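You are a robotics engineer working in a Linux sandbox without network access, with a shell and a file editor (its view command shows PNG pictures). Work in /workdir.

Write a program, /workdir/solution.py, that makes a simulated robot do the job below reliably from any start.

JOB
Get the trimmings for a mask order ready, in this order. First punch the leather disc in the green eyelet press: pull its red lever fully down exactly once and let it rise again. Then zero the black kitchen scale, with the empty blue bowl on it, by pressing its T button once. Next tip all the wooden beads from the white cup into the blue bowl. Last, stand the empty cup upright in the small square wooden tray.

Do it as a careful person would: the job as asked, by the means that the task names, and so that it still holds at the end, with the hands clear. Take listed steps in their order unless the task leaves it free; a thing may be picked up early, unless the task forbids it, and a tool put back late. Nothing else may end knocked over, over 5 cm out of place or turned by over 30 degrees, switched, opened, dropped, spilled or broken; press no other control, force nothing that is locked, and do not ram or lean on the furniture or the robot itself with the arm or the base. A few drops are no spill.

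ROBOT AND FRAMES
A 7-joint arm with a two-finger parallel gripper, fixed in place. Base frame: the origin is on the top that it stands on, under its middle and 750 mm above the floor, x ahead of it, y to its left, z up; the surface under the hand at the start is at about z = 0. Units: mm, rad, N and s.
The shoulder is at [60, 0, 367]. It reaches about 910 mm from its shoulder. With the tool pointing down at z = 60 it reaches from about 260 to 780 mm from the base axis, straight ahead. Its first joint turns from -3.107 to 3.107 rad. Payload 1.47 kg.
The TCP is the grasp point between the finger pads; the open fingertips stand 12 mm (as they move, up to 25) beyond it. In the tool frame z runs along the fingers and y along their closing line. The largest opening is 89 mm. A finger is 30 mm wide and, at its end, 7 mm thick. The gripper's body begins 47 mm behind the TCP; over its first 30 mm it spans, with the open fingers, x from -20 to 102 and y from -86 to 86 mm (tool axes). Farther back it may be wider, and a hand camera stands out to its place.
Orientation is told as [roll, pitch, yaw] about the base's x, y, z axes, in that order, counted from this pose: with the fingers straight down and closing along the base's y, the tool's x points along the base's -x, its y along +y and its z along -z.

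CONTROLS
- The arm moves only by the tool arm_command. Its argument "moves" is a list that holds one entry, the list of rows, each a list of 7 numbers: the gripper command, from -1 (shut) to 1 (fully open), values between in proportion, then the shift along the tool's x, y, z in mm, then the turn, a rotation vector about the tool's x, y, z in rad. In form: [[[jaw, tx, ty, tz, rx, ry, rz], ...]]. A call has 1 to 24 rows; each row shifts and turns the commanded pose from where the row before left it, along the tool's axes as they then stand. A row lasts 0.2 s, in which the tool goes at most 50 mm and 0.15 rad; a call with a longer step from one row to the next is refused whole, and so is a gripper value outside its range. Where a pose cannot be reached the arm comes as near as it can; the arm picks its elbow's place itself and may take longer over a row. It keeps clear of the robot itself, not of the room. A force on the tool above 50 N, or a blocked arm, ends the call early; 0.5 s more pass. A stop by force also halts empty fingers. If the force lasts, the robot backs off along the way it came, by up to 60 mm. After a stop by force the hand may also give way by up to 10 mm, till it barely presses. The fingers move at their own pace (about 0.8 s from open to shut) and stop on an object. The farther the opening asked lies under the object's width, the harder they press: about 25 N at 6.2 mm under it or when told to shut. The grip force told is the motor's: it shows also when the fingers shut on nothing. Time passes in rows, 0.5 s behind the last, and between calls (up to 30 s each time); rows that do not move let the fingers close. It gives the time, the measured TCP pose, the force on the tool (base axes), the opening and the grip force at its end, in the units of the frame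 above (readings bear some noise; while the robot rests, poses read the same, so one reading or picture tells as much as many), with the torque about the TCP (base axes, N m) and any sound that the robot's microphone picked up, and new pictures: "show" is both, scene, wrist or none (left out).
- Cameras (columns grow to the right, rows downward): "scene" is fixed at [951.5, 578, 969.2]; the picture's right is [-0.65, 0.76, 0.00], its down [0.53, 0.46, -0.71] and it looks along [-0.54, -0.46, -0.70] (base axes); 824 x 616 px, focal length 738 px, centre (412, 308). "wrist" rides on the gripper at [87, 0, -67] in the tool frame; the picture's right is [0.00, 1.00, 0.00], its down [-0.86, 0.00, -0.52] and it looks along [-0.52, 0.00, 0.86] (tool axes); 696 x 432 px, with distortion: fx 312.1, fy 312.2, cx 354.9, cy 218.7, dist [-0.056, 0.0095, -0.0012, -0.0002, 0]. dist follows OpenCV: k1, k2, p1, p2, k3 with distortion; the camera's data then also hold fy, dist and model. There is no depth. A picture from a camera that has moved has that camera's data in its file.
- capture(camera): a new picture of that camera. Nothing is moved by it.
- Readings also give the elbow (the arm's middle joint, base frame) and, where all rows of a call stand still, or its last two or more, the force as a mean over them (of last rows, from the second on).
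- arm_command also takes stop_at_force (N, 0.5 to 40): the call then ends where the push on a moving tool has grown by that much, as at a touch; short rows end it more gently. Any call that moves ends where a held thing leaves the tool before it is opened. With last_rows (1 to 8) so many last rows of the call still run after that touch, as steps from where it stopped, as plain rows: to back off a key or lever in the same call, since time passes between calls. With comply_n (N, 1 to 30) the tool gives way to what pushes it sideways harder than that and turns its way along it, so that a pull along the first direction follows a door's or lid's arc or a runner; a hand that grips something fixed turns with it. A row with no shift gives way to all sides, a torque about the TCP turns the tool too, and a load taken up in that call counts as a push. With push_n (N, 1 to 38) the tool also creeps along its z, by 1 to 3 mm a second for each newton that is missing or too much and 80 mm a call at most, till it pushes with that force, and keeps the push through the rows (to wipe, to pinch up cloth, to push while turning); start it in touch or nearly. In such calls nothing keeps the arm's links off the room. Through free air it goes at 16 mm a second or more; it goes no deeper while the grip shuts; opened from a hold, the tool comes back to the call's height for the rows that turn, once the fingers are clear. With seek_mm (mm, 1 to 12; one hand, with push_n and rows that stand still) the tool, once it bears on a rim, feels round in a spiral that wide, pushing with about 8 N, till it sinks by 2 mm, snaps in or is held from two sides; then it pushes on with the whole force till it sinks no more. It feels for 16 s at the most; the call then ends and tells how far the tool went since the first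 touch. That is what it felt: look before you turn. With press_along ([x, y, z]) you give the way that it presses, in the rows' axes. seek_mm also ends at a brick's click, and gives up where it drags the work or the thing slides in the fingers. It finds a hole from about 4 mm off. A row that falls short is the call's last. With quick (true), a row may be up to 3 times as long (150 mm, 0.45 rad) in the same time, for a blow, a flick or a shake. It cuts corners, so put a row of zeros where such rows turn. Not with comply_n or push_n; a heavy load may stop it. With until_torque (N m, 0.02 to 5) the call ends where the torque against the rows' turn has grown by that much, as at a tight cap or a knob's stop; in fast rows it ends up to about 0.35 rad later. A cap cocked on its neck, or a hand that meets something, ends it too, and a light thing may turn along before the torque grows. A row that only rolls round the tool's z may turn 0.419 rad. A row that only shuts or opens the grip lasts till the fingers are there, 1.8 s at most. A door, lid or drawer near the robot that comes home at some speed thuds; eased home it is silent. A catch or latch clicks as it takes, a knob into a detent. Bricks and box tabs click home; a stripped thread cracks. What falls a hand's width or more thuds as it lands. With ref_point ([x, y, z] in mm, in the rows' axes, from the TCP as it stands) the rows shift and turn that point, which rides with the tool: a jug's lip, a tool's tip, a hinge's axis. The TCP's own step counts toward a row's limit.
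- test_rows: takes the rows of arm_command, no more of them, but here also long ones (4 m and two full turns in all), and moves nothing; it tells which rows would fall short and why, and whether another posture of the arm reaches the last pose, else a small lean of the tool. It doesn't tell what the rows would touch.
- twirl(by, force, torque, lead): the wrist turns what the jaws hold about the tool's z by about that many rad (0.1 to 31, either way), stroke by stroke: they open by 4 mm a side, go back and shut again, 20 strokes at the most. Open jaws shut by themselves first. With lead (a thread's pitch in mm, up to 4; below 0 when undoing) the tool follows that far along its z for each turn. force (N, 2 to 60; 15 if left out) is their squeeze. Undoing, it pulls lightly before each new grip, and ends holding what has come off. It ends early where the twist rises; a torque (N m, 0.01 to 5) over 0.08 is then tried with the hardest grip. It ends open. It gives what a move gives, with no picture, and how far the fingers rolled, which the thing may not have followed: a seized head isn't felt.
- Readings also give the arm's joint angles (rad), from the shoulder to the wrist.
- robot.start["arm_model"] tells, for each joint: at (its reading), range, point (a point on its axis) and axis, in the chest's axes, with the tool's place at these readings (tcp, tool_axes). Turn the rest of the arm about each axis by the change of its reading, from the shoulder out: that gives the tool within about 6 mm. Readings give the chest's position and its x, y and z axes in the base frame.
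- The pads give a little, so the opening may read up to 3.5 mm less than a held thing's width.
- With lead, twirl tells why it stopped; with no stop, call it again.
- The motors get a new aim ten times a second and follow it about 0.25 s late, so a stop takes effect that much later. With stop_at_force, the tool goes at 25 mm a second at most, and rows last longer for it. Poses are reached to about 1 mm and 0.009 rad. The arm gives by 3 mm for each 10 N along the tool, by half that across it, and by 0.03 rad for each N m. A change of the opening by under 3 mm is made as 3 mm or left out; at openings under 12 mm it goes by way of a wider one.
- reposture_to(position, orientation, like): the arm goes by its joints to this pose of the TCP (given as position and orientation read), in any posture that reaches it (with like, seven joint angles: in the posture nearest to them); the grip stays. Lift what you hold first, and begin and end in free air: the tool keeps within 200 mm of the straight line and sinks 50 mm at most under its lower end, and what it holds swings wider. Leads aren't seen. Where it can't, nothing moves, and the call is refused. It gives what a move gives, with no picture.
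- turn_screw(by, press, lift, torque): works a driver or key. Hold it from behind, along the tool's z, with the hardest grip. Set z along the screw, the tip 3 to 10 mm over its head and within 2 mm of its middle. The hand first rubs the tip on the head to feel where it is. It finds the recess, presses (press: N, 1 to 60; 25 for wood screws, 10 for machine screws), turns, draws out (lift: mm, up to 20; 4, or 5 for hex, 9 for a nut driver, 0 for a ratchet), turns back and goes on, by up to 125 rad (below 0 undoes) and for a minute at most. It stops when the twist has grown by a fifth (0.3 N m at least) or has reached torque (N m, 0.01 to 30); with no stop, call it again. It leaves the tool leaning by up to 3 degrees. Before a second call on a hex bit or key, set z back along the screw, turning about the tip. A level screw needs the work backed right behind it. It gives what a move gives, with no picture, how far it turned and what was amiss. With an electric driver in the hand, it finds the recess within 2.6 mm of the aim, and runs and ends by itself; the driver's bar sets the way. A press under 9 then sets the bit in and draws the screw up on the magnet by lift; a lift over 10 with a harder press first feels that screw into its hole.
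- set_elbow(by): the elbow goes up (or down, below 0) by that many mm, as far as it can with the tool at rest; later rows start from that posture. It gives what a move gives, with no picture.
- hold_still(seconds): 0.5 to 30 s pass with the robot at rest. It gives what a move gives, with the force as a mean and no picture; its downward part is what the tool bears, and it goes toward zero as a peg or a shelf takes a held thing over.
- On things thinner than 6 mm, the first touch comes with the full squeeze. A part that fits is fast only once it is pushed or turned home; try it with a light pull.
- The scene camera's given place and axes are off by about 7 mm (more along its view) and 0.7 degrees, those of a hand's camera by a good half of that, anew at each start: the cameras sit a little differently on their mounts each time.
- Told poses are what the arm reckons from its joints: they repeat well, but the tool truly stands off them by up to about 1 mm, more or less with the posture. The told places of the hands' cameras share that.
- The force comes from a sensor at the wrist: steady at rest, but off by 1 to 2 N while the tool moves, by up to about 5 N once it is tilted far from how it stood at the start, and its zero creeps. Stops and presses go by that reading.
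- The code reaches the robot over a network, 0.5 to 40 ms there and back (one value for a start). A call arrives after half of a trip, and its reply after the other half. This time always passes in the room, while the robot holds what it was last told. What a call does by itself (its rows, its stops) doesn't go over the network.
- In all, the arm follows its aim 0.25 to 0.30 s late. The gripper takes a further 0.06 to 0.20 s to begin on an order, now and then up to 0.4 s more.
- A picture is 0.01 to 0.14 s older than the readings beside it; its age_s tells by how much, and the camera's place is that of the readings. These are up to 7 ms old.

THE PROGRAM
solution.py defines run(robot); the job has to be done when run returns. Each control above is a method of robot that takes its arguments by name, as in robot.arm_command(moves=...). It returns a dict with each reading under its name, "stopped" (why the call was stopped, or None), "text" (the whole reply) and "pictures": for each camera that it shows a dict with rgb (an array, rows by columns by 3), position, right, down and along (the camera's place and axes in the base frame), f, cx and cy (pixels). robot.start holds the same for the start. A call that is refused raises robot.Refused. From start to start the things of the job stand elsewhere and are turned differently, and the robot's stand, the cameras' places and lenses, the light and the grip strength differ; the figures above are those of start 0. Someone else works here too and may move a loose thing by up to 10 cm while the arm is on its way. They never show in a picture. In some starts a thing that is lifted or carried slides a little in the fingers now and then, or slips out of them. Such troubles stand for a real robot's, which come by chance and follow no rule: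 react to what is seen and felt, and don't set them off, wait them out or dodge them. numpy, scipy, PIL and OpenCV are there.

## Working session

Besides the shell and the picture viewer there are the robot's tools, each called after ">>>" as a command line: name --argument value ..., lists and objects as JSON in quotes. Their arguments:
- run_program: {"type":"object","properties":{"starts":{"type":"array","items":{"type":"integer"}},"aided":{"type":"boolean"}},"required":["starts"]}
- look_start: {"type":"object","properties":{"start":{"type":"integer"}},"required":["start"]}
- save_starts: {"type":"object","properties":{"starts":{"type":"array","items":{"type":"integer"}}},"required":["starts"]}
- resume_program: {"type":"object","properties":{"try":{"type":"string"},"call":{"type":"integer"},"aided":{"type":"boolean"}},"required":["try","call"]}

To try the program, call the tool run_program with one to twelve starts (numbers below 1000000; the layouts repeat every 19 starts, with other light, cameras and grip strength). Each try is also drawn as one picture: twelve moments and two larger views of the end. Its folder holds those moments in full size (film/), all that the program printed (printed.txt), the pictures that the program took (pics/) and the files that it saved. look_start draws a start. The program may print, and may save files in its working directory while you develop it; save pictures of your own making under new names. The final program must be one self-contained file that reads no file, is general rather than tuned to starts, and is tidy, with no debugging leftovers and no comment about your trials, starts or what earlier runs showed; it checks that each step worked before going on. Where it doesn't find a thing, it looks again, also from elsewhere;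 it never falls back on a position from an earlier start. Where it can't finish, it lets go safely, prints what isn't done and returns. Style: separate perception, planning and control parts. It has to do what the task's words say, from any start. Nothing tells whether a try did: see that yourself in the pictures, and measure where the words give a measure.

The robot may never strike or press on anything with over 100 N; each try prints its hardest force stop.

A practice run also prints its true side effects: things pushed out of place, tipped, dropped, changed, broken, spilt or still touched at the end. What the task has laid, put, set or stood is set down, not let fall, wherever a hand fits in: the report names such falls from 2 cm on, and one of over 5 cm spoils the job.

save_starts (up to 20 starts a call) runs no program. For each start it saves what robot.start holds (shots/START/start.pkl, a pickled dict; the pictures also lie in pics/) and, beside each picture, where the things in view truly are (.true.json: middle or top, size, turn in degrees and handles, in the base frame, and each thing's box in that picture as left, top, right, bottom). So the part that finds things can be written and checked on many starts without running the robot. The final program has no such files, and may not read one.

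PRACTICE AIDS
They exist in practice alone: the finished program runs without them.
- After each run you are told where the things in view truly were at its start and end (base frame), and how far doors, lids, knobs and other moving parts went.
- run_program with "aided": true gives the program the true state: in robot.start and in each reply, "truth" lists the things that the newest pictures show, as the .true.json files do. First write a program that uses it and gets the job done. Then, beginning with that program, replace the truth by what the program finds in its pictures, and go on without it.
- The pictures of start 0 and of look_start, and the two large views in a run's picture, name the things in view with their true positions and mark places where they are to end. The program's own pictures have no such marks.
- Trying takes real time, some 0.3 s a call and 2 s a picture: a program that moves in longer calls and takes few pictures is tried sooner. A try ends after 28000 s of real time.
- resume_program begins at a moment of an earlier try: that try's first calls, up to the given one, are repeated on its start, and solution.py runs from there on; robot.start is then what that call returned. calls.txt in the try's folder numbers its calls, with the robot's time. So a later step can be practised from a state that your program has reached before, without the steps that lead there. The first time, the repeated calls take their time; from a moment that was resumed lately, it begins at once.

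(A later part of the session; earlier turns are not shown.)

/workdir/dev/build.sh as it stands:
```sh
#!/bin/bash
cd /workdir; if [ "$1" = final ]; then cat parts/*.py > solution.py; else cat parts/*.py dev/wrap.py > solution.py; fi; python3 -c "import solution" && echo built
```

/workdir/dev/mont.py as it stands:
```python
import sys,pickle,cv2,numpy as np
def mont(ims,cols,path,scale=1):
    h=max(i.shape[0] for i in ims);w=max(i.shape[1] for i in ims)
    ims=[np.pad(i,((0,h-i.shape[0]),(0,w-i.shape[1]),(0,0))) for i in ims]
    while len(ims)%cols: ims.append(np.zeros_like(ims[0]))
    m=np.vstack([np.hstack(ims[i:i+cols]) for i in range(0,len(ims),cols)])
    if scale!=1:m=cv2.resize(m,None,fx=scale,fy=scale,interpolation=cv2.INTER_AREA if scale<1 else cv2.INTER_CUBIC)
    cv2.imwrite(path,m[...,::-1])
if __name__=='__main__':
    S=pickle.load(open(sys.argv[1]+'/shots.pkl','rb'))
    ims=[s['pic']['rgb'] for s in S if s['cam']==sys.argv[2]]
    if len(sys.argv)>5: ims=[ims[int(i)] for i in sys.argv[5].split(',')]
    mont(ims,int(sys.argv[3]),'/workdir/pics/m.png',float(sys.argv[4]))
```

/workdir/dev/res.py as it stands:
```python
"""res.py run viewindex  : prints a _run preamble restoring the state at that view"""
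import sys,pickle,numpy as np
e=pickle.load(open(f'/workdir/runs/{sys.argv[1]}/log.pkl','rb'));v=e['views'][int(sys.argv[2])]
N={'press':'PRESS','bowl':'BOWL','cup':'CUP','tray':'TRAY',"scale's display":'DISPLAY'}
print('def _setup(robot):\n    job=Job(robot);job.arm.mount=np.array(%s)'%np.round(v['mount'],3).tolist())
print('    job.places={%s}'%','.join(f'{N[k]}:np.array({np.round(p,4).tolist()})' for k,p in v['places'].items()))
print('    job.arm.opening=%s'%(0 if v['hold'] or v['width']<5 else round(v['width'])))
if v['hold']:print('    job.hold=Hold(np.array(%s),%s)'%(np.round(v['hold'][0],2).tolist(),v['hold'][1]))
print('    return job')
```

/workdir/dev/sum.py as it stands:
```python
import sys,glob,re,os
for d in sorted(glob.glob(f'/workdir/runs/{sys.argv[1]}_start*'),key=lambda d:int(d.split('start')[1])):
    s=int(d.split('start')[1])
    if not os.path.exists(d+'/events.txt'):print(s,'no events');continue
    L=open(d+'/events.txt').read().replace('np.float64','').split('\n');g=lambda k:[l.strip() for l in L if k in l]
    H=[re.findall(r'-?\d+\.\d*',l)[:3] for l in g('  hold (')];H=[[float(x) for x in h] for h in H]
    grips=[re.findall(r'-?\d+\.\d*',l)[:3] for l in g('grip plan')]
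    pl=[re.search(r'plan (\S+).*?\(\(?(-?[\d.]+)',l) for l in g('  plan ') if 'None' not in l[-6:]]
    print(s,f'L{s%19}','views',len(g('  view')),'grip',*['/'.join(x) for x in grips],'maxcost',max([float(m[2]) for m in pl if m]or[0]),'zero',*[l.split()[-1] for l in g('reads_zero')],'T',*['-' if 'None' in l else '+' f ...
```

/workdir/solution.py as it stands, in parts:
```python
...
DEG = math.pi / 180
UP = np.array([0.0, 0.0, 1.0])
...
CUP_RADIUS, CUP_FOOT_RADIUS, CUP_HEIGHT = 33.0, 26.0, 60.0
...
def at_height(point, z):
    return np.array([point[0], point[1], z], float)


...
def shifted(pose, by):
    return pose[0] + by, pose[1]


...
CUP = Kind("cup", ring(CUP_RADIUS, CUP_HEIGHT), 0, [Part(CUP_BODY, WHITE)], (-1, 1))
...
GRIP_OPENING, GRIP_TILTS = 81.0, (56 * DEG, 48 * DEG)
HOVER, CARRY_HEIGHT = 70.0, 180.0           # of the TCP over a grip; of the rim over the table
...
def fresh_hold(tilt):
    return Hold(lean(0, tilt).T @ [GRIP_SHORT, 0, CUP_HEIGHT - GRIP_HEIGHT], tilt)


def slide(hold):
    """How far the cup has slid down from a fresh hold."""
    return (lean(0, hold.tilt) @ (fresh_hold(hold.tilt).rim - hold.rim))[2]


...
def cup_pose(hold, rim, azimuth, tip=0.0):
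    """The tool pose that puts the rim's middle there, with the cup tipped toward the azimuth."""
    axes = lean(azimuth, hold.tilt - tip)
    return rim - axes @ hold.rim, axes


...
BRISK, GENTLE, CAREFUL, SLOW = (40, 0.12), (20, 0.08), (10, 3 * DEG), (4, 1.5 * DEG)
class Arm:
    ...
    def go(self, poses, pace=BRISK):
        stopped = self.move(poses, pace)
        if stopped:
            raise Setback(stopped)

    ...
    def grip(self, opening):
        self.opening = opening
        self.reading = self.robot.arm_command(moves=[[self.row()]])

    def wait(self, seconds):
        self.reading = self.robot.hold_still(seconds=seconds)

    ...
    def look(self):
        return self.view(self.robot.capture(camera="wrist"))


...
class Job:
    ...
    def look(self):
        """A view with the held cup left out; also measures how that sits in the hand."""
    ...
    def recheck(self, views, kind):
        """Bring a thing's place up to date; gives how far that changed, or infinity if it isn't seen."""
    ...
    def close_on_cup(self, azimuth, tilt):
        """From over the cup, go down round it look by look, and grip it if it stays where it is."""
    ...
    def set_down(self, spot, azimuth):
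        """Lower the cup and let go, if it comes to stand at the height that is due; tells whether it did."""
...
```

>>> run_program --starts '[200,201,202,203,204,205,206,207,208,209,210,120]'

```text
start 200: the program ran to its end; ended at 185 s after 103 calls; force stops 0; side effects: none; picture: runs/020_start200/film.png
truly, at the start (base frame, mm): press lever middle [386.0, 392.0, 224.0], turned to -0.0 degrees (shut 0.0, open 65.0); kitchen scale tare button middle [771.0, 127.0, 19.0], slid to -0.0 (shut 0.0, open 2.0); bead cup middle [430.0, 215.0, 30.0], turned 96.0 degrees; sorting bowl middle [659.0, 161.0, 41.0], turned 45.0 degrees; wooden tray top [695.0, -261.0, 4.0], turned 101.0 degrees
truly, at the end (base frame, mm): press lever middle [386.0, 392.0, 224.0], turned to -0.0 degrees (shut 0.0, open 65.0); kitchen scale tare button middle [771.0, 127.0, 19.0], slid to -0.0 (shut 0.0, open 2.0); bead cup middle [691.0, -262.0, 34.0], turned 7.0 degrees; sorting bowl middle [659.0, 161.0, 41.0], turned 45.0 degrees; wooden tray top [695.0, -261.0, 4.0], turned 101.0 degrees
truly, parts that move: press lever turns from 0 (shut) to 65 (open) degrees: -0 at the start, -0 to 65 on the way, -0 at the end; kitchen scale tare button slides from 0 (shut) to 2 (open) mm: -0 at the start, -0 to 1.5 on the way, -0 at the end; press ram slides from 0 (shut) to 24 (open) mm: -0 at the start, -0 to 23.5 on the way, -0 at the end; roll of sticky tape turns from 0 (shut) to 360 (open) degrees: 0 at the start, 0 to 0 on the way, 0 at the end; zero key slides from 0 (shut) to 2 (open) mm: -0 at the start, -0 to -0 on the way, -0 at the end; count key slides from 0 (shut) to 2 (open) mm: -0 at the start, -0 to -0 on the way, -0 at the end

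start 201: the program ran to its end; ended at 175 s after 103 calls; force stops 0; side effects: none; picture: runs/020_start201/film.png
truly, at the start (base frame, mm): press lever middle [386.0, 392.0, 224.0], turned to -0.0 degrees (shut 0.0, open 65.0); kitchen scale tare button middle [771.0, 126.0, 19.0], slid to -0.0 (shut 0.0, open 2.0); bead cup middle [586.0, 308.0, 30.0], turned 153.0 degrees; sorting bowl middle [659.0, 161.0, 41.0], turned 45.0 degrees; wooden tray top [870.0, -74.0, 4.0], turned -27.0 degrees
truly, at the end (base frame, mm): press lever middle [386.0, 392.0, 224.0], turned to -0.0 degrees (shut 0.0, open 65.0); kitchen scale tare button middle [771.0, 126.0, 19.0], slid to -0.0 (shut 0.0, open 2.0); bead cup middle [863.0, -75.0, 34.0], turned 133.0 degrees; sorting bowl middle [659.0, 161.0, 41.0], turned 45.0 degrees; wooden tray top [870.0, -74.0, 4.0], turned -27.0 degrees
truly, parts that move: press lever turns from 0 (shut) to 65 (open) degrees: -0 at the start, -0 to 65 on the way, -0 at the end; kitchen scale tare button slides from 0 (shut) to 2 (open) mm: -0 at the start, -0 to 1.4 on the way, -0 at the end; press ram slides from 0 (shut) to 24 (open) mm: -0 at the start, -0 to 23.5 on the way, -0 at the end; roll of sticky tape turns from 0 (shut) to 360 (open) degrees: 0 at the start, 0 to 0 on the way, 0 at the end; zero key slides from 0 (shut) to 2 (open) mm: -0 at the start, -0 to -0 on the way, -0 at the end; count key slides from 0 (shut) to 2 (open) mm: -0 at the start, -0 to -0 on the way, -0 at the end

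start 202: the program ran to its end; ended at 199 s after 120 calls; force stops 0; side effects: none; picture: runs/020_start202/film.png
truly, at the start (base frame, mm): press lever middle [500.0, 254.0, 224.0], turned to -0.0 degrees (shut 0.0, open 65.0); kitchen scale tare button middle [585.0, -206.0, 19.0], slid to -0.0 (shut 0.0, open 2.0); bead cup middle [456.0, 146.0, 30.0], turned -26.0 degrees; sorting bowl middle [530.0, -102.0, 41.0], turned 0.0 degrees; wooden tray top [344.0, -400.0, 4.0], turned 153.0 degrees
truly, at the end (base frame, mm): press lever middle [500.0, 254.0, 224.0], turned to -0.0 degrees (shut 0.0, open 65.0); kitchen scale tare button middle [585.0, -206.0, 19.0], slid to -0.0 (shut 0.0, open 2.0); bead cup middle [345.0, -398.0, 34.0], turned 86.0 degrees; sorting bowl middle [530.0, -102.0, 41.0], turned 0.0 degrees; wooden tray top [344.0, -400.0, 4.0], turned 153.0 degrees
truly, parts that move: press lever turns from 0 (shut) to 65 (open) degrees: -0 at the start, -0 to 65 on the way, -0 at the end; kitchen scale tare button slides from 0 (shut) to 2 (open) mm: -0 at the start, -0 to 1.6 on the way, -0 at the end; press ram slides from 0 (shut) to 24 (open) mm: -0 at the start, -0 to 23.5 on the way, -0 at the end; roll of sticky tape turns from 0 (shut) to 360 (open) degrees: 0 at the start, 0 to 0 on the way, 0 at the end; zero key slides from 0 (shut) to 2 (open) mm: -0 at the start, -0 to -0 on the way, -0 at the end; count key slides from 0 (shut) to 2 (open) mm: -0 at the start, -0 to -0 on the way, -0 at the end

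start 203: the program ran to its end; ended at 197 s after 112 calls; force stops 0; side effects: none; picture: runs/020_start203/film.png
truly, at the start (base frame, mm): press lever middle [500.0, 254.0, 224.0], turned to -0.0 degrees (shut 0.0, open 65.0); kitchen scale tare button middle [585.0, -206.0, 19.0], slid to -0.0 (shut 0.0, open 2.0); bead cup middle [419.0, 196.0, 30.0], turned -52.0 degrees; sorting bowl middle [530.0, -102.0, 41.0], turned 0.0 degrees; wooden tray top [620.0, -317.0, 4.0], turned -43.0 degrees
truly, at the end (base frame, mm): press lever middle [500.0, 254.0, 224.0], turned to -0.0 degrees (shut 0.0, open 65.0); kitchen scale tare button middle [585.0, -206.0, 19.0], slid to -0.0 (shut 0.0, open 2.0); bead cup middle [617.0, -315.0, 34.0], turned -69.0 degrees; sorting bowl middle [530.0, -102.0, 41.0], turned 0.0 degrees; wooden tray top [620.0, -317.0, 4.0], turned -43.0 degrees
truly, parts that move: press lever turns from 0 (shut) to 65 (open) degrees: -0 at the start, -0 to 65 on the way, -0 at the end; kitchen scale tare button slides from 0 (shut) to 2 (open) mm: -0 at the start, -0 to 1.5 on the way, -0 at the end; press ram slides from 0 (shut) to 24 (open) mm: -0 at the start, -0 to 23.5 on the way, -0 at the end; roll of sticky tape turns from 0 (shut) to 360 (open) degrees: 0 at the start, 0 to 0 on the way, 0 at the end; zero key slides from 0 (shut) to 2 (open) mm: -0 at the start, -0 to -0 on the way, -0 at the end; count key slides from 0 (shut) to 2 (open) mm: -0 at the start, -0 to -0 on the way, -0 at the end

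start 204: the program ran to its end; ended at 184 s after 109 calls; force stops 0; side effects: none; picture: runs/020_start204/film.png
truly, at the start (base frame, mm): press lever middle [500.0, 254.0, 224.0], turned to -0.0 degrees (shut 0.0, open 65.0); kitchen scale tare button middle [585.0, -206.0, 19.0], slid to -0.0 (shut 0.0, open 2.0); bead cup middle [569.0, 131.0, 30.0], turned -52.0 degrees; sorting bowl middle [530.0, -102.0, 41.0], turned 0.0 degrees; wooden tray top [596.0, -439.0, 4.0], turned -178.0 degrees
truly, at the end (base frame, mm): press lever middle [500.0, 254.0, 224.0], turned to -0.0 degrees (shut 0.0, open 65.0); kitchen scale tare button middle [585.0, -206.0, 19.0], slid to -0.0 (shut 0.0, open 2.0); bead cup middle [593.0, -439.0, 34.0], turned -163.0 degrees; sorting bowl middle [530.0, -102.0, 41.0], turned 0.0 degrees; wooden tray top [596.0, -439.0, 4.0], turned -178.0 degrees
truly, parts that move: press lever turns from 0 (shut) to 65 (open) degrees: -0 at the start, -0 to 65 on the way, -0 at the end; kitchen scale tare button slides from 0 (shut) to 2 (open) mm: -0 at the start, -0 to 1.5 on the way, -0 at the end; press ram slides from 0 (shut) to 24 (open) mm: -0 at the start, -0 to 23.5 on the way, -0 at the end; roll of sticky tape turns from 0 (shut) to 360 (open) degrees: 0 at the start, 0 to 0 on the way, 0 at the end; zero key slides from 0 (shut) to 2 (open) mm: -0 at the start, -0 to -0 on the way, -0 at the end; count key slides from 0 (shut) to 2 (open) mm: -0 at the start, -0 to -0 on the way, -0 at the end

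start 205: the program ran to its end; ended at 185 s after 105 calls; force stops 0; side effects: none; picture: runs/020_start205/film.png
truly, at the start (base frame, mm): press lever middle [386.0, 392.0, 224.0], turned to -0.0 degrees (shut 0.0, open 65.0); kitchen scale tare button middle [771.0, 126.0, 19.0], slid to -0.0 (shut 0.0, open 2.0); bead cup middle [506.0, 343.0, 30.0], turned 7.0 degrees; sorting bowl middle [659.0, 161.0, 41.0], turned 45.0 degrees; wooden tray top [679.0, -223.0, 4.0], turned 112.0 degrees
truly, at the end (base frame, mm): press lever middle [386.0, 392.0, 224.0], turned to -0.0 degrees (shut 0.0, open 65.0); kitchen scale tare button middle [771.0, 126.0, 19.0], slid to -0.0 (shut 0.0, open 2.0); bead cup middle [678.0, -224.0, 34.0], turned -42.0 degrees; sorting bowl middle [659.0, 161.0, 41.0], turned 45.0 degrees; wooden tray top [679.0, -223.0, 4.0], turned 112.0 degrees
truly, parts that move: press lever turns from 0 (shut) to 65 (open) degrees: -0 at the start, -0 to 65 on the way, -0 at the end; kitchen scale tare button slides from 0 (shut) to 2 (open) mm: -0 at the start, -0 to 1.4 on the way, -0 at the end; press ram slides from 0 (shut) to 24 (open) mm: -0 at the start, -0 to 23.5 on the way, -0 at the end; roll of sticky tape turns from 0 (shut) to 360 (open) degrees: 0 at the start, 0 to 0 on the way, 0 at the end; zero key slides from 0 (shut) to 2 (open) mm: -0 at the start, -0 to -0 on the way, -0 at the end; count key slides from 0 (shut) to 2 (open) mm: -0 at the start, -0 to -0 on the way, -0 at the end

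start 206: the program ran to its end; ended at 179 s after 103 calls; force stops 0; side effects: none; picture: runs/020_start206/film.png
truly, at the start (base frame, mm): press lever middle [386.0, 392.0, 224.0], turned to -0.0 degrees (shut 0.0, open 65.0); kitchen scale tare button middle [771.0, 126.0, 19.0], slid to -0.0 (shut 0.0, open 2.0); bead cup middle [482.0, 206.0, 30.0], turned 93.0 degrees; sorting bowl middle [659.0, 161.0, 41.0], turned 45.0 degrees; wooden tray top [743.0, -182.0, 4.0], turned -77.0 degrees
truly, at the end (base frame, mm): press lever middle [386.0, 392.0, 224.0], turned to -0.0 degrees (shut 0.0, open 65.0); kitchen scale tare button middle [771.0, 126.0, 19.0], slid to -0.0 (shut 0.0, open 2.0); bead cup middle [740.0, -181.0, 34.0], turned 33.0 degrees; sorting bowl middle [659.0, 161.0, 41.0], turned 45.0 degrees; wooden tray top [743.0, -182.0, 4.0], turned -77.0 degrees
truly, parts that move: press lever turns from 0 (shut) to 65 (open) degrees: -0 at the start, -0 to 65 on the way, -0 at the end; kitchen scale tare button slides from 0 (shut) to 2 (open) mm: -0 at the start, -0 to 1.4 on the way, -0 at the end; press ram slides from 0 (shut) to 24 (open) mm: -0 at the start, -0 to 23.5 on the way, -0 at the end; roll of sticky tape turns from 0 (shut) to 360 (open) degrees: 0 at the start, 0 to 0 on the way, 0 at the end; zero key slides from 0 (shut) to 2 (open) mm: -0 at the start, -0 to -0 on the way, -0 at the end; count key slides from 0 (shut) to 2 (open) mm: -0 at the start, -0 to -0 on the way, -0 at the end

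start 207: the program ran to its end; ended at 189 s after 111 calls; force stops 0; side effects: none; picture: runs/020_start207/film.png
truly, at the start (base frame, mm): press lever middle [500.0, 254.0, 224.0], turned to -0.0 degrees (shut 0.0, open 65.0); kitchen scale tare button middle [585.0, -206.0, 19.0], slid to -0.0 (shut 0.0, open 2.0); bead cup middle [421.0, 280.0, 30.0], turned 90.0 degrees; sorting bowl middle [530.0, -102.0, 41.0], turned 0.0 degrees; wooden tray top [385.0, -400.0, 4.0], turned 171.0 degrees
truly, at the end (base frame, mm): press lever middle [500.0, 254.0, 224.0], turned to -0.0 degrees (shut 0.0, open 65.0); kitchen scale tare button middle [585.0, -206.0, 19.0], slid to -0.0 (shut 0.0, open 2.0); bead cup middle [387.0, -398.0, 34.0], turned 10.0 degrees; sorting bowl middle [530.0, -102.0, 41.0], turned 0.0 degrees; wooden tray top [385.0, -400.0, 4.0], turned 171.0 degrees
truly, parts that move: press lever turns from 0 (shut) to 65 (open) degrees: -0 at the start, -0 to 65 on the way, -0 at the end; kitchen scale tare button slides from 0 (shut) to 2 (open) mm: -0 at the start, -0 to 1.6 on the way, -0 at the end; press ram slides from 0 (shut) to 24 (open) mm: -0 at the start, -0 to 23.5 on the way, -0 at the end; roll of sticky tape turns from 0 (shut) to 360 (open) degrees: 0 at the start, 0 to 0 on the way, 0 at the end; zero key slides from 0 (shut) to 2 (open) mm: -0 at the start, -0 to -0 on the way, -0 at the end; count key slides from 0 (shut) to 2 (open) mm: -0 at the start, -0 to -0 on the way, -0 at the end

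start 208: the program ran to its end; ended at 182 s after 103 calls; force stops 0; side effects: none; picture: runs/020_start208/film.png
truly, at the start (base frame, mm): press lever middle [386.0, 392.0, 224.0], turned to -0.0 degrees (shut 0.0, open 65.0); kitchen scale tare button middle [771.0, 126.0, 19.0], slid to -0.0 (shut 0.0, open 2.0); bead cup middle [276.0, 307.0, 30.0], turned 55.0 degrees; sorting bowl middle [659.0, 161.0, 41.0], turned 45.0 degrees; wooden tray top [630.0, -313.0, 4.0], turned -101.0 degrees; press ram middle [396.0, 382.0, 109.0], slid to -0.0 (shut 0.0, open 24.0)
truly, at the end (base frame, mm): press lever middle [386.0, 392.0, 224.0], turned to -0.0 degrees (shut 0.0, open 65.0); kitchen scale tare button middle [771.0, 126.0, 19.0], slid to -0.0 (shut 0.0, open 2.0); bead cup middle [629.0, -315.0, 34.0], turned -48.0 degrees; sorting bowl middle [659.0, 161.0, 41.0], turned 45.0 degrees; wooden tray top [630.0, -313.0, 4.0], turned -101.0 degrees
truly, parts that move: press lever turns from 0 (shut) to 65 (open) degrees: -0 at the start, -0 to 65 on the way, -0 at the end; kitchen scale tare button slides from 0 (shut) to 2 (open) mm: -0 at the start, -0 to 1.4 on the way, -0 at the end; press ram slides from 0 (shut) to 24 (open) mm: -0 at the start, -0 to 23.5 on the way, -0 at the end; roll of sticky tape turns from 0 (shut) to 360 (open) degrees: 0 at the start, 0 to 0 on the way, 0 at the end; zero key slides from 0 (shut) to 2 (open) mm: -0 at the start, -0 to -0 on the way, -0 at the end; count key slides from 0 (shut) to 2 (open) mm: -0 at the start, -0 to -0 on the way, -0 at the end

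start 209: the program ran to its end; ended at 190 s after 106 calls; force stops 0; side effects: none; picture: runs/020_start209/film.png
truly, at the start (base frame, mm): press lever middle [386.0, 321.0, 224.0], turned to -0.0 degrees (shut 0.0, open 65.0); kitchen scale tare button middle [771.0, 56.0, 19.0], slid to -0.0 (shut 0.0, open 2.0); bead cup middle [347.0, 195.0, 30.0], turned 11.0 degrees; sorting bowl middle [659.0, 90.0, 41.0], turned 45.0 degrees; wooden tray top [699.0, -192.0, 4.0], turned -32.0 degrees
truly, at the end (base frame, mm): press lever middle [386.0, 321.0, 224.0], turned to -0.0 degrees (shut 0.0, open 65.0); kitchen scale tare button middle [771.0, 56.0, 19.0], slid to -0.0 (shut 0.0, open 2.0); bead cup middle [697.0, -191.0, 34.0], turned -111.0 degrees; sorting bowl middle [659.0, 90.0, 41.0], turned 45.0 degrees; wooden tray top [699.0, -192.0, 4.0], turned -32.0 degrees
truly, parts that move: press lever turns from 0 (shut) to 65 (open) degrees: -0 at the start, -0 to 65 on the way, -0 at the end; kitchen scale tare button slides from 0 (shut) to 2 (open) mm: -0 at the start, -0 to 1.4 on the way, -0 at the end; press ram slides from 0 (shut) to 24 (open) mm: -0 at the start, -0 to 23.5 on the way, -0 at the end; roll of sticky tape turns from 0 (shut) to 360 (open) degrees: 0 at the start, 0 to 0 on the way, 0 at the end; zero key slides from 0 (shut) to 2 (open) mm: -0 at the start, -0 to -0 on the way, -0 at the end; count key slides from 0 (shut) to 2 (open) mm: -0 at the start, -0 to -0 on the way, -0 at the end

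start 210: the program ran to its end; ended at 190 s after 111 calls; force stops 0; side effects: none; picture: runs/020_start210/film.png
truly, at the start (base frame, mm): press lever middle [500.0, 254.0, 224.0], turned to -0.0 degrees (shut 0.0, open 65.0); kitchen scale tare button middle [585.0, -206.0, 19.0], slid to -0.0 (shut 0.0, open 2.0); bead cup middle [376.0, 144.0, 30.0], turned 159.0 degrees; sorting bowl middle [530.0, -102.0, 41.0], turned 0.0 degrees; wooden tray top [618.0, -364.0, 4.0], turned -114.0 degrees
truly, at the end (base frame, mm): press lever middle [500.0, 254.0, 224.0], turned to -0.0 degrees (shut 0.0, open 65.0); kitchen scale tare button middle [585.0, -206.0, 19.0], slid to -0.0 (shut 0.0, open 2.0); bead cup middle [617.0, -363.0, 34.0], turned 89.0 degrees; sorting bowl middle [530.0, -102.0, 41.0], turned 0.0 degrees; wooden tray top [618.0, -364.0, 4.0], turned -114.0 degrees
truly, parts that move: press lever turns from 0 (shut) to 65 (open) degrees: -0 at the start, -0 to 65 on the way, -0 at the end; kitchen scale tare button slides from 0 (shut) to 2 (open) mm: -0 at the start, -0 to 1.6 on the way, -0 at the end; press ram slides from 0 (shut) to 24 (open) mm: -0 at the start, -0 to 23.5 on the way, -0 at the end; roll of sticky tape turns from 0 (shut) to 360 (open) degrees: 0 at the start, 0 to 0 on the way, 0 at the end; zero key slides from 0 (shut) to 2 (open) mm: -0 at the start, -0 to -0 on the way, -0 at the end; count key slides from 0 (shut) to 2 (open) mm: -0 at the start, -0 to -0 on the way, -0 at the end

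start 120: the program ran to its end; ended at 190 s after 103 calls; force stops 0; side effects: none; picture: runs/020_start120/film.png
truly, at the start (base frame, mm): press lever middle [421.0, 357.0, 224.0], turned to -0.0 degrees (shut 0.0, open 65.0); kitchen scale tare button middle [807.0, 91.0, 19.0], slid to -0.0 (shut 0.0, open 2.0); bead cup middle [316.0, 260.0, 30.0], turned -150.0 degrees; sorting bowl middle [694.0, 126.0, 41.0], turned 45.0 degrees; wooden tray top [899.0, -25.0, 4.0], turned -54.0 degrees
truly, at the end (base frame, mm): press lever middle [421.0, 357.0, 224.0], turned to -0.0 degrees (shut 0.0, open 65.0); kitchen scale tare button middle [807.0, 91.0, 19.0], slid to -0.0 (shut 0.0, open 2.0); bead cup middle [890.0, -23.0, 34.0], turned 73.0 degrees; sorting bowl middle [694.0, 126.0, 41.0], turned 45.0 degrees; wooden tray top [899.0, -25.0, 4.0], turned -54.0 degrees
truly, parts that move: press lever turns from 0 (shut) to 65 (open) degrees: -0 at the start, -0 to 65 on the way, -0 at the end; kitchen scale tare button slides from 0 (shut) to 2 (open) mm: -0 at the start, -0 to 1.4 on the way, -0 at the end; press ram slides from 0 (shut) to 24 (open) mm: -0 at the start, -0 to 23.5 on the way, -0 at the end; roll of sticky tape turns from 0 (shut) to 360 (open) degrees: 0 at the start, 0 to 0 on the way, 0 at the end; zero key slides from 0 (shut) to 2 (open) mm: -0 at the start, -0 to -0 on the way, -0 at the end; count key slides from 0 (shut) to 2 (open) mm: -0 at the start, -0 to -0 on the way, -0 at the end
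```

```bash
cd /workdir; python3 dev/sum.py 020; cat > dev/ends.py <<'EOF'
import sys,glob;sys.path.insert(0,'/workdir/dev')
from mont import mont
from PIL import Image;import numpy as np,cv2
ims=[]
for d in sorted(glob.glob(f'/workdir/runs/{sys.argv[1]}_start*'),key=lambda d:int(d.split('start')[1])):
    im=np.array(Image.open(d+'/film.png').convert('RGB'))[680:1000,130:590].copy();cv2.putText(im,d.split('start')[1],(5,25),0,.8,(0,255,0),2);ims.append(im)
mont(ims,4,'/workdir/pics/m.png',.85)
EOF
python3 dev/ends.py 020
```

```text
120 L6 views 28 grip 0.52/135./56. maxcost 2.28 zero True T + + beads F nohold 0 last [4.23, -0.71, 17.36]
200 L10 views 28 grip 0.47/135./56. maxcost 1.06 zero True T + + beads F nohold 0 last [9.04, -0.27, 24.14]
201 L11 views 28 grip 0.57/45./56. maxcost 0.79 zero True T + + beads F nohold 0 last [5.4, 0.05, 19.81]
202 L12 views 29 grip 0.46/105./56. maxcost 0.89 zero True T + + beads F F nohold 0 last [3.5, 0.44, 27.85]
203 L13 views 28 grip 1.74/-60./56. maxcost 2.52 zero True T + + beads F nohold 0 last [5.76, 0.56, 22.69]
204 L14 views 28 grip 0.37/105./56. maxcost 1.47 zero True T + + beads F nohold 0 last [3.53, -0.86, 32.33]
205 L15 views 28 grip 0.47/90./56. maxcost 0.63 zero True T + + beads F nohold 0 last [1.56, -0.68, 17.79]
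206 L16 views 28 grip 0.45/105./56. maxcost 0.6 zero True T + + beads F nohold 0 last [1.22, -0.78, 19.19]
207 L17 views 28 grip 1.4/-30./56. maxcost 1.78 zero True T + + beads F nohold 0 last [2.61, -1.14, 18.16]
208 L18 views 28 grip 0.48/150./56. maxcost 2.04 zero True T + + beads F nohold 0 last [2.27, 0.29, 19.79]
209 L0 views 28 grip 0.52/120./56. maxcost 0.67 zero True T + + beads F nohold 0 last [4.09, -1.14, 18.34]
210 L1 views 28 grip 0.47/120./56. maxcost 5.05 zero True T + + beads F nohold 0 last [8.55, -0.28, 24.03]
```

View /workdir/pics/m.png

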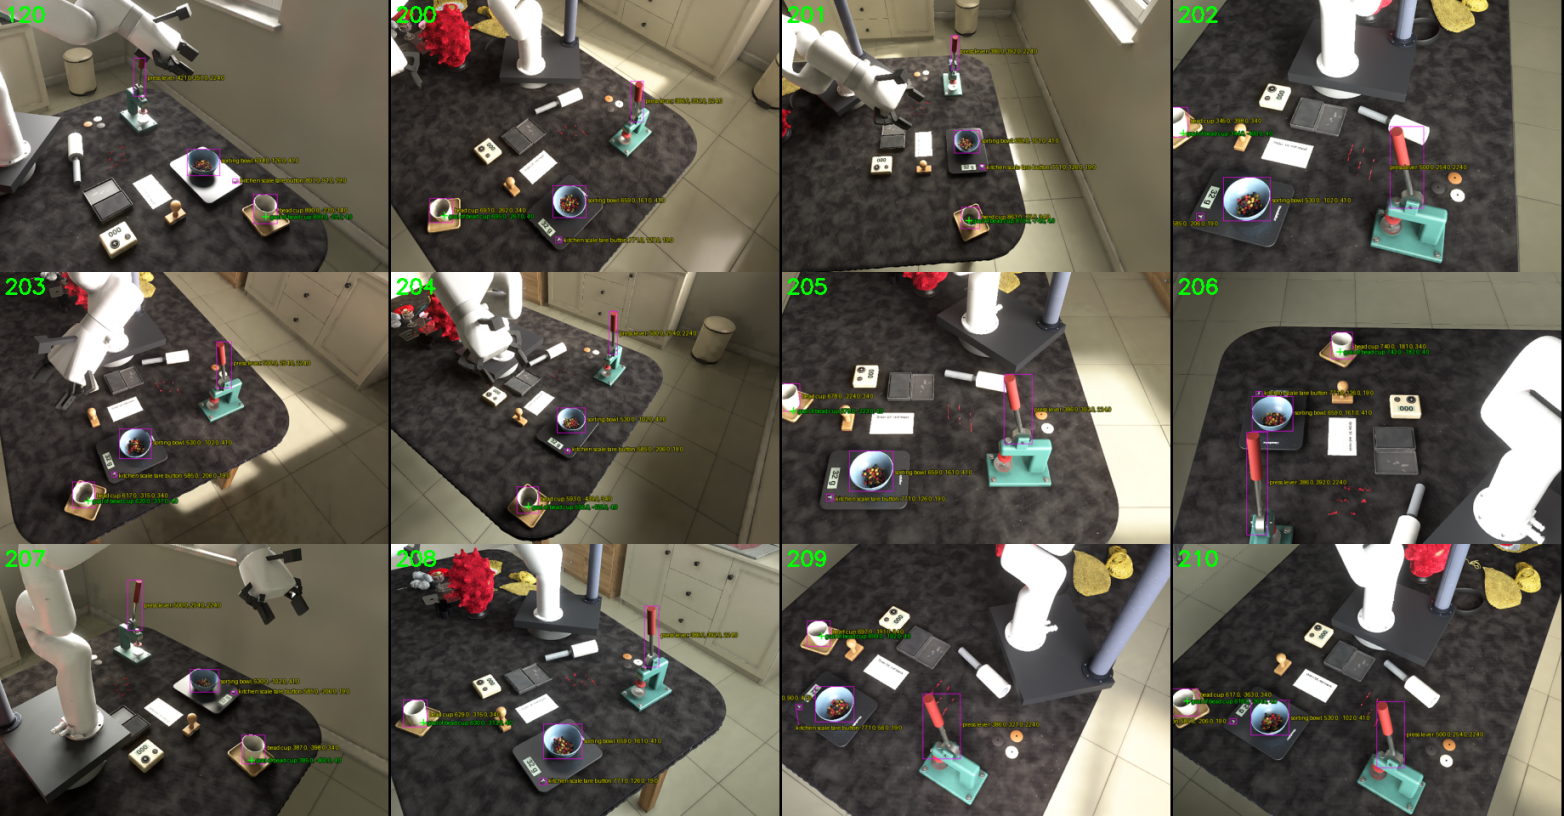

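```bash
cd /workdir; cat > dev/holds.py <<'EOF'
import sys,glob,re
import numpy as np
for p in sys.argv[1:]:
  for d in sorted(glob.glob(f'/workdir/runs/{p}_start*'),key=lambda d:int(d.split('start')[1])):
    L=open(d+'/events.txt').read().split('\n');out=[];prev=None
    for k,l in enumerate(L):
        if l.startswith('  hold ('):
            h=np.array([float(x) for x in re.findall(r'-?\d+\.\d*',l)[:3]]);w=[m for m in L[:k] if m.startswith('  view')][-1].split()
            if prev is not None and np.linalg.norm(h-prev)>3.5:out.append(f"v{w[1]}:{w[2].replace('look<','').split('<')[0]}/{w[2].replace('look<','').split('<')[1][:5]} {np.round(h-prev)[[0,2]].astype(int)}")
            prev=h
    if out:print(d.split('/')[-1],*out,sep=' | ')
EOF
python3 dev/holds.py 016 020; grep -E "hold|tip<|set_down" runs/020_start204/events.txt | grep -v view | sed 's/ q \[[^]]*\]//;s/<pour.*beads//;s/<stand<with.*cup//' | cut -c1-110
```

```text
016_start26 | v15:check_grip/appro [  0 -19] | v27:close_on_cup/take_ [ 0 18]
016_start108 | v17:tip/aim_a [3 4]
020_start200 | v16:check_grip/appro [2 2] | v20:tip/empty [3 5]
020_start202 | v17:check_grip/appro [1 4]
020_start204 | v16:check_grip/appro [0 5] | v22:tip/empty [3 7]
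020_start207 | v20:tip/empty [-1  3]
020_start210 | v16:check_grip/appro [5 3]
  hold (array([ 1.02, -2.63, 19.59]), 56.0)
  hold (array([ 0.77, -1.33, 24.52]), 56.0)
  hold (array([ 0.95, -1.62, 24.45]), 56.0)
  move go<tip<aim_at_bowl<approach_bowl t 136.7 p [ 544.1 -156.3  148.7] F [0.0, -0.5, 0.1] w 62.7   
  hold (array([ 1.67, -1.27, 24.86]), 56.0)
  move go<tip<aim_at_bowl<approach_bowl t 138.6 p [ 544.3 -151.7  114.4] F [0.1, -0.4, -0.1] w 62.7   
  hold (array([ 1.58, -1.15, 25.02]), 56.0)
  move go<tip<empty_cup t 145.6 p [ 538.7 -134.5  114.3] F [0.3, -0.9, 0.7] w 62.7   
  hold (array([ 1.91, -1.04, 25.57]), 56.0)
  move go<tip<empty_cup t 150.2 p [ 532.4 -114.8  122.8] F [-0.5, -0.3, 0.2] w 62.7   
  hold (array([ 1.6 , -0.89, 25.82]), 56.0)
  move go<tip<empty_cup t 159.1 p [ 544.9 -154.7  147.9] F [0.0, -0.1, 0.1] w 60.5   
  hold (array([ 4.18, -1.38, 32.89]), 56.0)
  hold (array([ 3.52, -0.96, 32.2 ]), 56.0)
  move go<set_down t 170.2 p [ 589.9 -437.8  101.3] F [0.1, 0.2, -0.7] w 60.5   
  hold (array([ 3.89, -0.89, 32.44]), 56.0)
  move go<set_down t 171.3 p [ 589.3 -437.9   67. ] F [0.1, -0.4, -0.5] w 60.5   
  hold (array([ 3.68, -0.86, 32.32]), 56.0)
  move touch<set_down t 173.9 p [ 589.7 -437.7   39. ] F [0.3, -0.5, -0.9] w 60.5 {'stop_at_force': 4}  
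  move touch<set_down t 176.2 p [ 590.4 -437.9   32.4] F [0.1, -0.4, 0.4] w 60.5 {'stop_at_force': 3} STOP sto
  hold (array([ 3.53, -0.86, 32.33]), 56.0)
  move go<set_down t 178.8 p [ 589.8 -436.8  101.9] F [0.1, -0.1, -0.7] w 88.8   
```

```bash
cd /workdir; grep -n "view 1[1-6]" runs/016_start26/events.txt | cut -c1-100; grep -E "move.*(take_cup|approach_bowl)" runs/016_start26/events.txt | head -7 | sed 's/ q \[[^]]*\]//;s/<pour.*beads//' | cut -c1-120; grep -n "capture" runs/016_start26/calls.txt | sed -n '10,16p'
```

```text
65:  view 11 look<look<shows_zero<zero_scale
75:  view 12 look<look<close_on_cup<take_cup<pour<with_cup<tip_beads
78:  view 13 look<look<close_on_cup<take_cup<pour<with_cup<tip_beads
82:  view 14 look<close_on_cup<take_cup<pour<with_cup<tip_beads
86:  view 15 look<look<check_grip<approach_bowl<pour<with_cup<tip_beads
92:  view 16 look<look<set_down<let_go<with_cup<tip_beads
  move go<rise<take_cup t 109.0 p [635.4  79.1 498.9] F [-1.2, -0.2, 1.1] w 0.0   
  move go<enter<take_cup t 117.7 p [240.3 268.4 110. ] F [1.1, 0.7, -2.1] w 81.1   
  move go<close_on_cup<take_cup t 118.9 p [240.9 268.8  84.8] F [1.2, 0.7, -2.2] w 81.1   
  move go<close_on_cup<take_cup t 119.9 p [241.  268.6  84.8] F [0.9, 0.7, -2.2] w 81.1   
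  move touch<close_on_cup<take_cup t 122.3 p [240.3 268.8  40.4] F [0.9, 0.6, -2.1] w 81.1 {'stop_at_force': 8}  
  move go<approach_bowl t 126.8 p [240.2 268.1 160.5] F [1.1, 0.5, -3.0] w 64.1   
  move go<enter<take_cup t 188.7 p [237.9 267.4 110.3] F [1.4, 0.5, -2.0] w 80.9   
51:51 89.9 s capture
56:56 103.4 s capture
63:63 117.7 s capture
65:65 118.9 s capture
68:68 122.3 s capture
71:71 126.8 s capture
74:74 129.8 s capture
```

```bash
cd /workdir; dev/build.sh; python3 dev/res.py 016_start26 13 >> solution.py; cat >> solution.py <<'EOF'
def _run(robot):
    job=_setup(robot);arm=job.arm;arm.opening=GRIP_OPENING;az=165*DEG
    for k in range(8):
        arm.go([cup_pose(fresh_hold(56*DEG),at_height(job.places[CUP],CUP_HEIGHT+HOVER),az)],GENTLE)
        arm.grip(GRIP_OPENING);job.close_on_cup(az,56*DEG);out=[]
        p=arm.aim
        for by in ([0,0,15],[0,0,40],[0,0,80],[0,0,120],[60,-60,120],[120,-120,120],[0,0,120]):
            arm.go([shifted(p,np.array(by,float))],GENTLE);job.look();out.append((round(-slide(job.hold)),arm.width))
        print(*[f'{a}/{b:.0f}' for a,b in out])
        job.set_down(at_height(job.places[CUP],CUP_HEIGHT),az)
EOF
```

```text
built
```

>>> resume_program --try "016_start26" --call 65

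```text
start 26: the program ran to its end; ended at 220 s after 118 calls; force stops 0; side effects: none; picture: runs/021_start26/film.png
truly, at the start (base frame, mm): press lever middle [386.0, 392.0, 224.0], turned to -0.0 degrees (shut 0.0, open 65.0); kitchen scale tare button middle [771.0, 127.0, 19.0], slid to -0.0 (shut 0.0, open 2.0); bead cup middle [238.0, 269.0, 30.0], turned 163.0 degrees; sorting bowl middle [659.0, 161.0, 41.0], turned 45.0 degrees; wooden tray top [612.0, -225.0, 4.0], turned -58.0 degrees
truly, at the end (base frame, mm): press lever middle [386.0, 392.0, 224.0], turned to -0.0 degrees (shut 0.0, open 65.0); kitchen scale tare button middle [771.0, 127.0, 19.0], slid to -0.0 (shut 0.0, open 2.0); bead cup middle [316.0, 181.0, 39.0], turned 164.0 degrees; sorting bowl middle [659.0, 161.0, 41.0], turned 45.0 degrees; roll of sticky tape middle [184.0, 172.0, 32.0], turned to 0.0 degrees (shut 0.0, open 360.0); press ram middle [396.0, 382.0, 109.0], slid to -0.0 (shut 0.0, open 24.0); lint roller middle [228.0, 76.0, 19.0], turned 114.0 degrees; leather disc middle [396.0, 382.0, 75.0], turned 45.0 degrees; leather disc middle [219.0, 346.0, 2.0], turned 45.0 degrees; leather disc middle [163.0, 346.0, 2.0], turned 45.0 degrees; leather disc middle [191.0, 389.0, 2.0], turned 45.0 degrees; ink pad middle [368.0, -14.0, 8.0], turned 45.0 degrees; index card middle [502.0, 49.0, 0.0], turned 135.0 degrees; kitchen scale middle [672.0, 148.0, 9.0], turned 45.0 degrees; rubber stamp middle [594.0, -42.0, 39.0], turned 45.0 degrees; row counter middle [445.0, -148.0, 12.0], turned 45.0 degrees
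truly, parts that move: press lever turns from 0 (shut) to 65 (open) degrees: -0 at the start, -0 to 65 on the way, -0 at the end; kitchen scale tare button slides from 0 (shut) to 2 (open) mm: -0 at the start, -0 to 1.4 on the way, -0 at the end; press ram slides from 0 (shut) to 24 (open) mm: -0 at the start, -0 to 23.5 on the way, -0 at the end; roll of sticky tape turns from 0 (shut) to 360 (open) degrees: 0 at the start, 0 to 0 on the way, 0 at the end; zero key slides from 0 (shut) to 2 (open) mm: -0 at the start, -0 to -0 on the way, -0 at the end; count key slides from 0 (shut) to 2 (open) mm: -0 at the start, -0 to -0 on the way, -0 at the end
0/64 -1/64 -29/64 -29/64 -30/64 -30/64 -30/64
-1/64 -1/64 0/64 0/64 0/64 0/64 2/63
0/64 0/64 0/64 0/64 0/64 4/62 4/62
Traceback (most recent call last):
  File "solution.py", line 1669, in run
    try:_run(robot)
        ~~~~^^^^^^^
  File "solution.py", line 1684, in _run
    arm.go([shifted(p,np.array(by,float))],GENTLE);job.look();out.append((round(-slide(job.hold)),arm.width))
    ~~~~~~^^^^^^^^^^^^^^^^^^^^^^^^^^^^^^^^^^^^^^^^
  File "solution.py", line 1113, in go
    raise Setback(stopped)
<run_path>.Setback: stopped in row 4: the held thing left the tool; the commanded pose is now the measured one
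```

```bash
cd /workdir; grep -E "move|hold" runs/021_start26/events.txt | tail -14 | sed 's/ q \[[^]]*\]//' | cut -c1-170; tail -3 runs/021_start26/printed.txt | cut -c1-100; python3 -c "
from PIL import Image
im=Image.open('runs/021_start26/film.png');im.crop((0,600,1280,1000)).save('pics/m.png')"
```

```text
  move go t 212.2 p [242.7 271.4  55. ] F [1.2, 0.3, -2.2] w 64.1   
  hold (array([ 1.3 , -0.82, 13.61]), 56.0)
  move go t 213.3 p [242.6 270.9  80.4] F [1.5, 0.5, -2.7] w 64.3   
  hold (array([  5.67,  -0.11, -17.18]), 56.0)
  move go t 214.4 p [242.9 271.  121.1] F [0.9, 0.5, -2.9] w 64.3   
  hold (array([  5.8 ,  -0.05, -17.42]), 56.0)
  move go t 215.4 p [243.1 270.6 160.9] F [1.3, 0.6, -2.9] w 64.3   
  hold (array([  5.72,  -0.25, -16.95]), 56.0)
  move go t 217.1 p [302.9 210.5 161.2] F [1.1, 0.4, -2.7] w 64.1   
  hold (array([  5.86,  -0.18, -18.55]), 56.0)
  move go t 218.7 p [362.2 150.3 160.6] F [1.1, 0.5, -2.6] w 64.1   
  hold (array([  5.58,  -0.06, -18.44]), 56.0)
  move go t 220.1 p [312.9 201.1 160.7] F [1.3, 0.6, -1.7] w 14.4  STOP stopped in row 4: the held thing left the tool; the commanded pose is now the measured one 
    arm.go([shifted(p,np.array(by,float))],GENTLE);job.look();out.append((round(-slide(job.hold)),arm.width))
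    raise Setback(stopped)
<run_path>.Setback: stopped in row 4: the held thing left the tool; the commanded pose is now the me
```

View /workdir/pics/m.png

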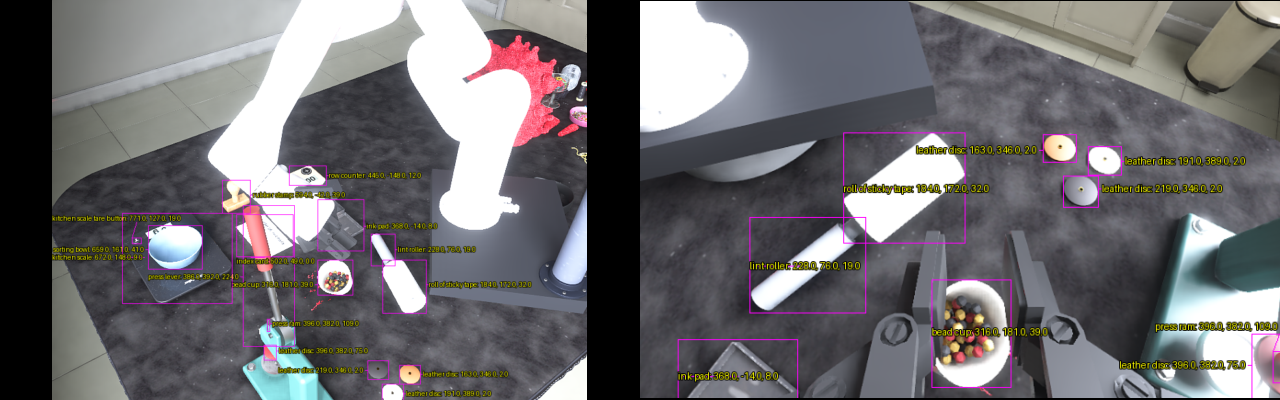

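```bash
cd /workdir; dev/build.sh; python3 dev/res.py 016_start26 13 >> solution.py; cat >> solution.py <<'EOF'
GRIP_HEIGHT=32.0
def _run(robot):
    job=_setup(robot);arm=job.arm;arm.opening=GRIP_OPENING;az=165*DEG
    for k in range(14):
        arm.go([cup_pose(fresh_hold(56*DEG),at_height(job.places[CUP],CUP_HEIGHT+HOVER),az)],GENTLE)
        arm.grip(GRIP_OPENING);job.close_on_cup(az,56*DEG);out=[]
        p=arm.aim
        try:
          for z in (15,30,50,80,120,80):
            arm.go([shifted(p,UP*z)],GENTLE);job.look();out.append((round(-slide(job.hold)),arm.width))
          job.set_down(at_height(job.places[CUP],CUP_HEIGHT),az)
        except Setback as s:
          print(s);job.hold=None;arm.wait(2);arm.grip(89);arm.go([shifted(p,UP*120)],GENTLE);job.recheck([job.look()],CUP)
        print(*[f'{a}' for a,b in out])
EOF
```

```text
built
```

>>> resume_program --try "016_start26" --call 65

```text
start 26: the program ran to its end; ended at 450 s after 420 calls; force stops 0; side effects: none; picture: runs/022_start26/film.png
truly, at the start (base frame, mm): press lever middle [386.0, 392.0, 224.0], turned to -0.0 degrees (shut 0.0, open 65.0); kitchen scale tare button middle [771.0, 127.0, 19.0], slid to -0.0 (shut 0.0, open 2.0); bead cup middle [238.0, 269.0, 30.0], turned 163.0 degrees; sorting bowl middle [659.0, 161.0, 41.0], turned 45.0 degrees; wooden tray top [612.0, -225.0, 4.0], turned -58.0 degrees
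truly, at the end (base frame, mm): press lever middle [386.0, 392.0, 224.0], turned to -0.0 degrees (shut 0.0, open 65.0); kitchen scale tare button middle [771.0, 127.0, 19.0], slid to -0.0 (shut 0.0, open 2.0); bead cup middle [245.0, 266.0, 30.0], turned 162.0 degrees; sorting bowl middle [659.0, 161.0, 41.0], turned 45.0 degrees; wooden tray top [612.0, -225.0, 4.0], turned -58.0 degrees; leather disc middle [219.0, 346.0, 2.0], turned 45.0 degrees; roll of sticky tape middle [184.0, 172.0, 32.0], turned to 0.0 degrees (shut 0.0, open 360.0); leather disc middle [163.0, 346.0, 2.0], turned 45.0 degrees; leather disc middle [191.0, 389.0, 2.0], turned 45.0 degrees; press ram middle [396.0, 382.0, 109.0], slid to -0.0 (shut 0.0, open 24.0); leather disc middle [396.0, 382.0, 75.0], turned 45.0 degrees; lint roller middle [228.0, 76.0, 19.0], turned 114.0 degrees; ink pad middle [368.0, -14.0, 8.0], turned 45.0 degrees; index card middle [502.0, 49.0, 0.0], turned 135.0 degrees; kitchen scale middle [672.0, 148.0, 9.0], turned 45.0 degrees
truly, parts that move: press lever turns from 0 (shut) to 65 (open) degrees: -0 at the start, -0 to -0 on the way, -0 at the end; kitchen scale tare button slides from 0 (shut) to 2 (open) mm: -0 at the start, -0 to -0 on the way, -0 at the end; roll of sticky tape turns from 0 (shut) to 360 (open) degrees: 0 at the start, 0 to 0 on the way, 0 at the end; press ram slides from 0 (shut) to 24 (open) mm: -0 at the start, -0 to -0 on the way, -0 at the end
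0 0 0 0 0 0
1 1 1 0 0 1
0 -1 -1 -1 -1 -1
0 0 0 0 0 0
0 0 0 -1 0 0
0 1 0 0 1 1
0 0 1 0 0 1
0 0 0 0 0 0
0 0 -5 -5 -5 -5
0 0 0 0 0 0
0 0 0 0 -1 0
0 0 0 0 0 0
0 2 3 3 2 3
1 2 2 2 1 1
```

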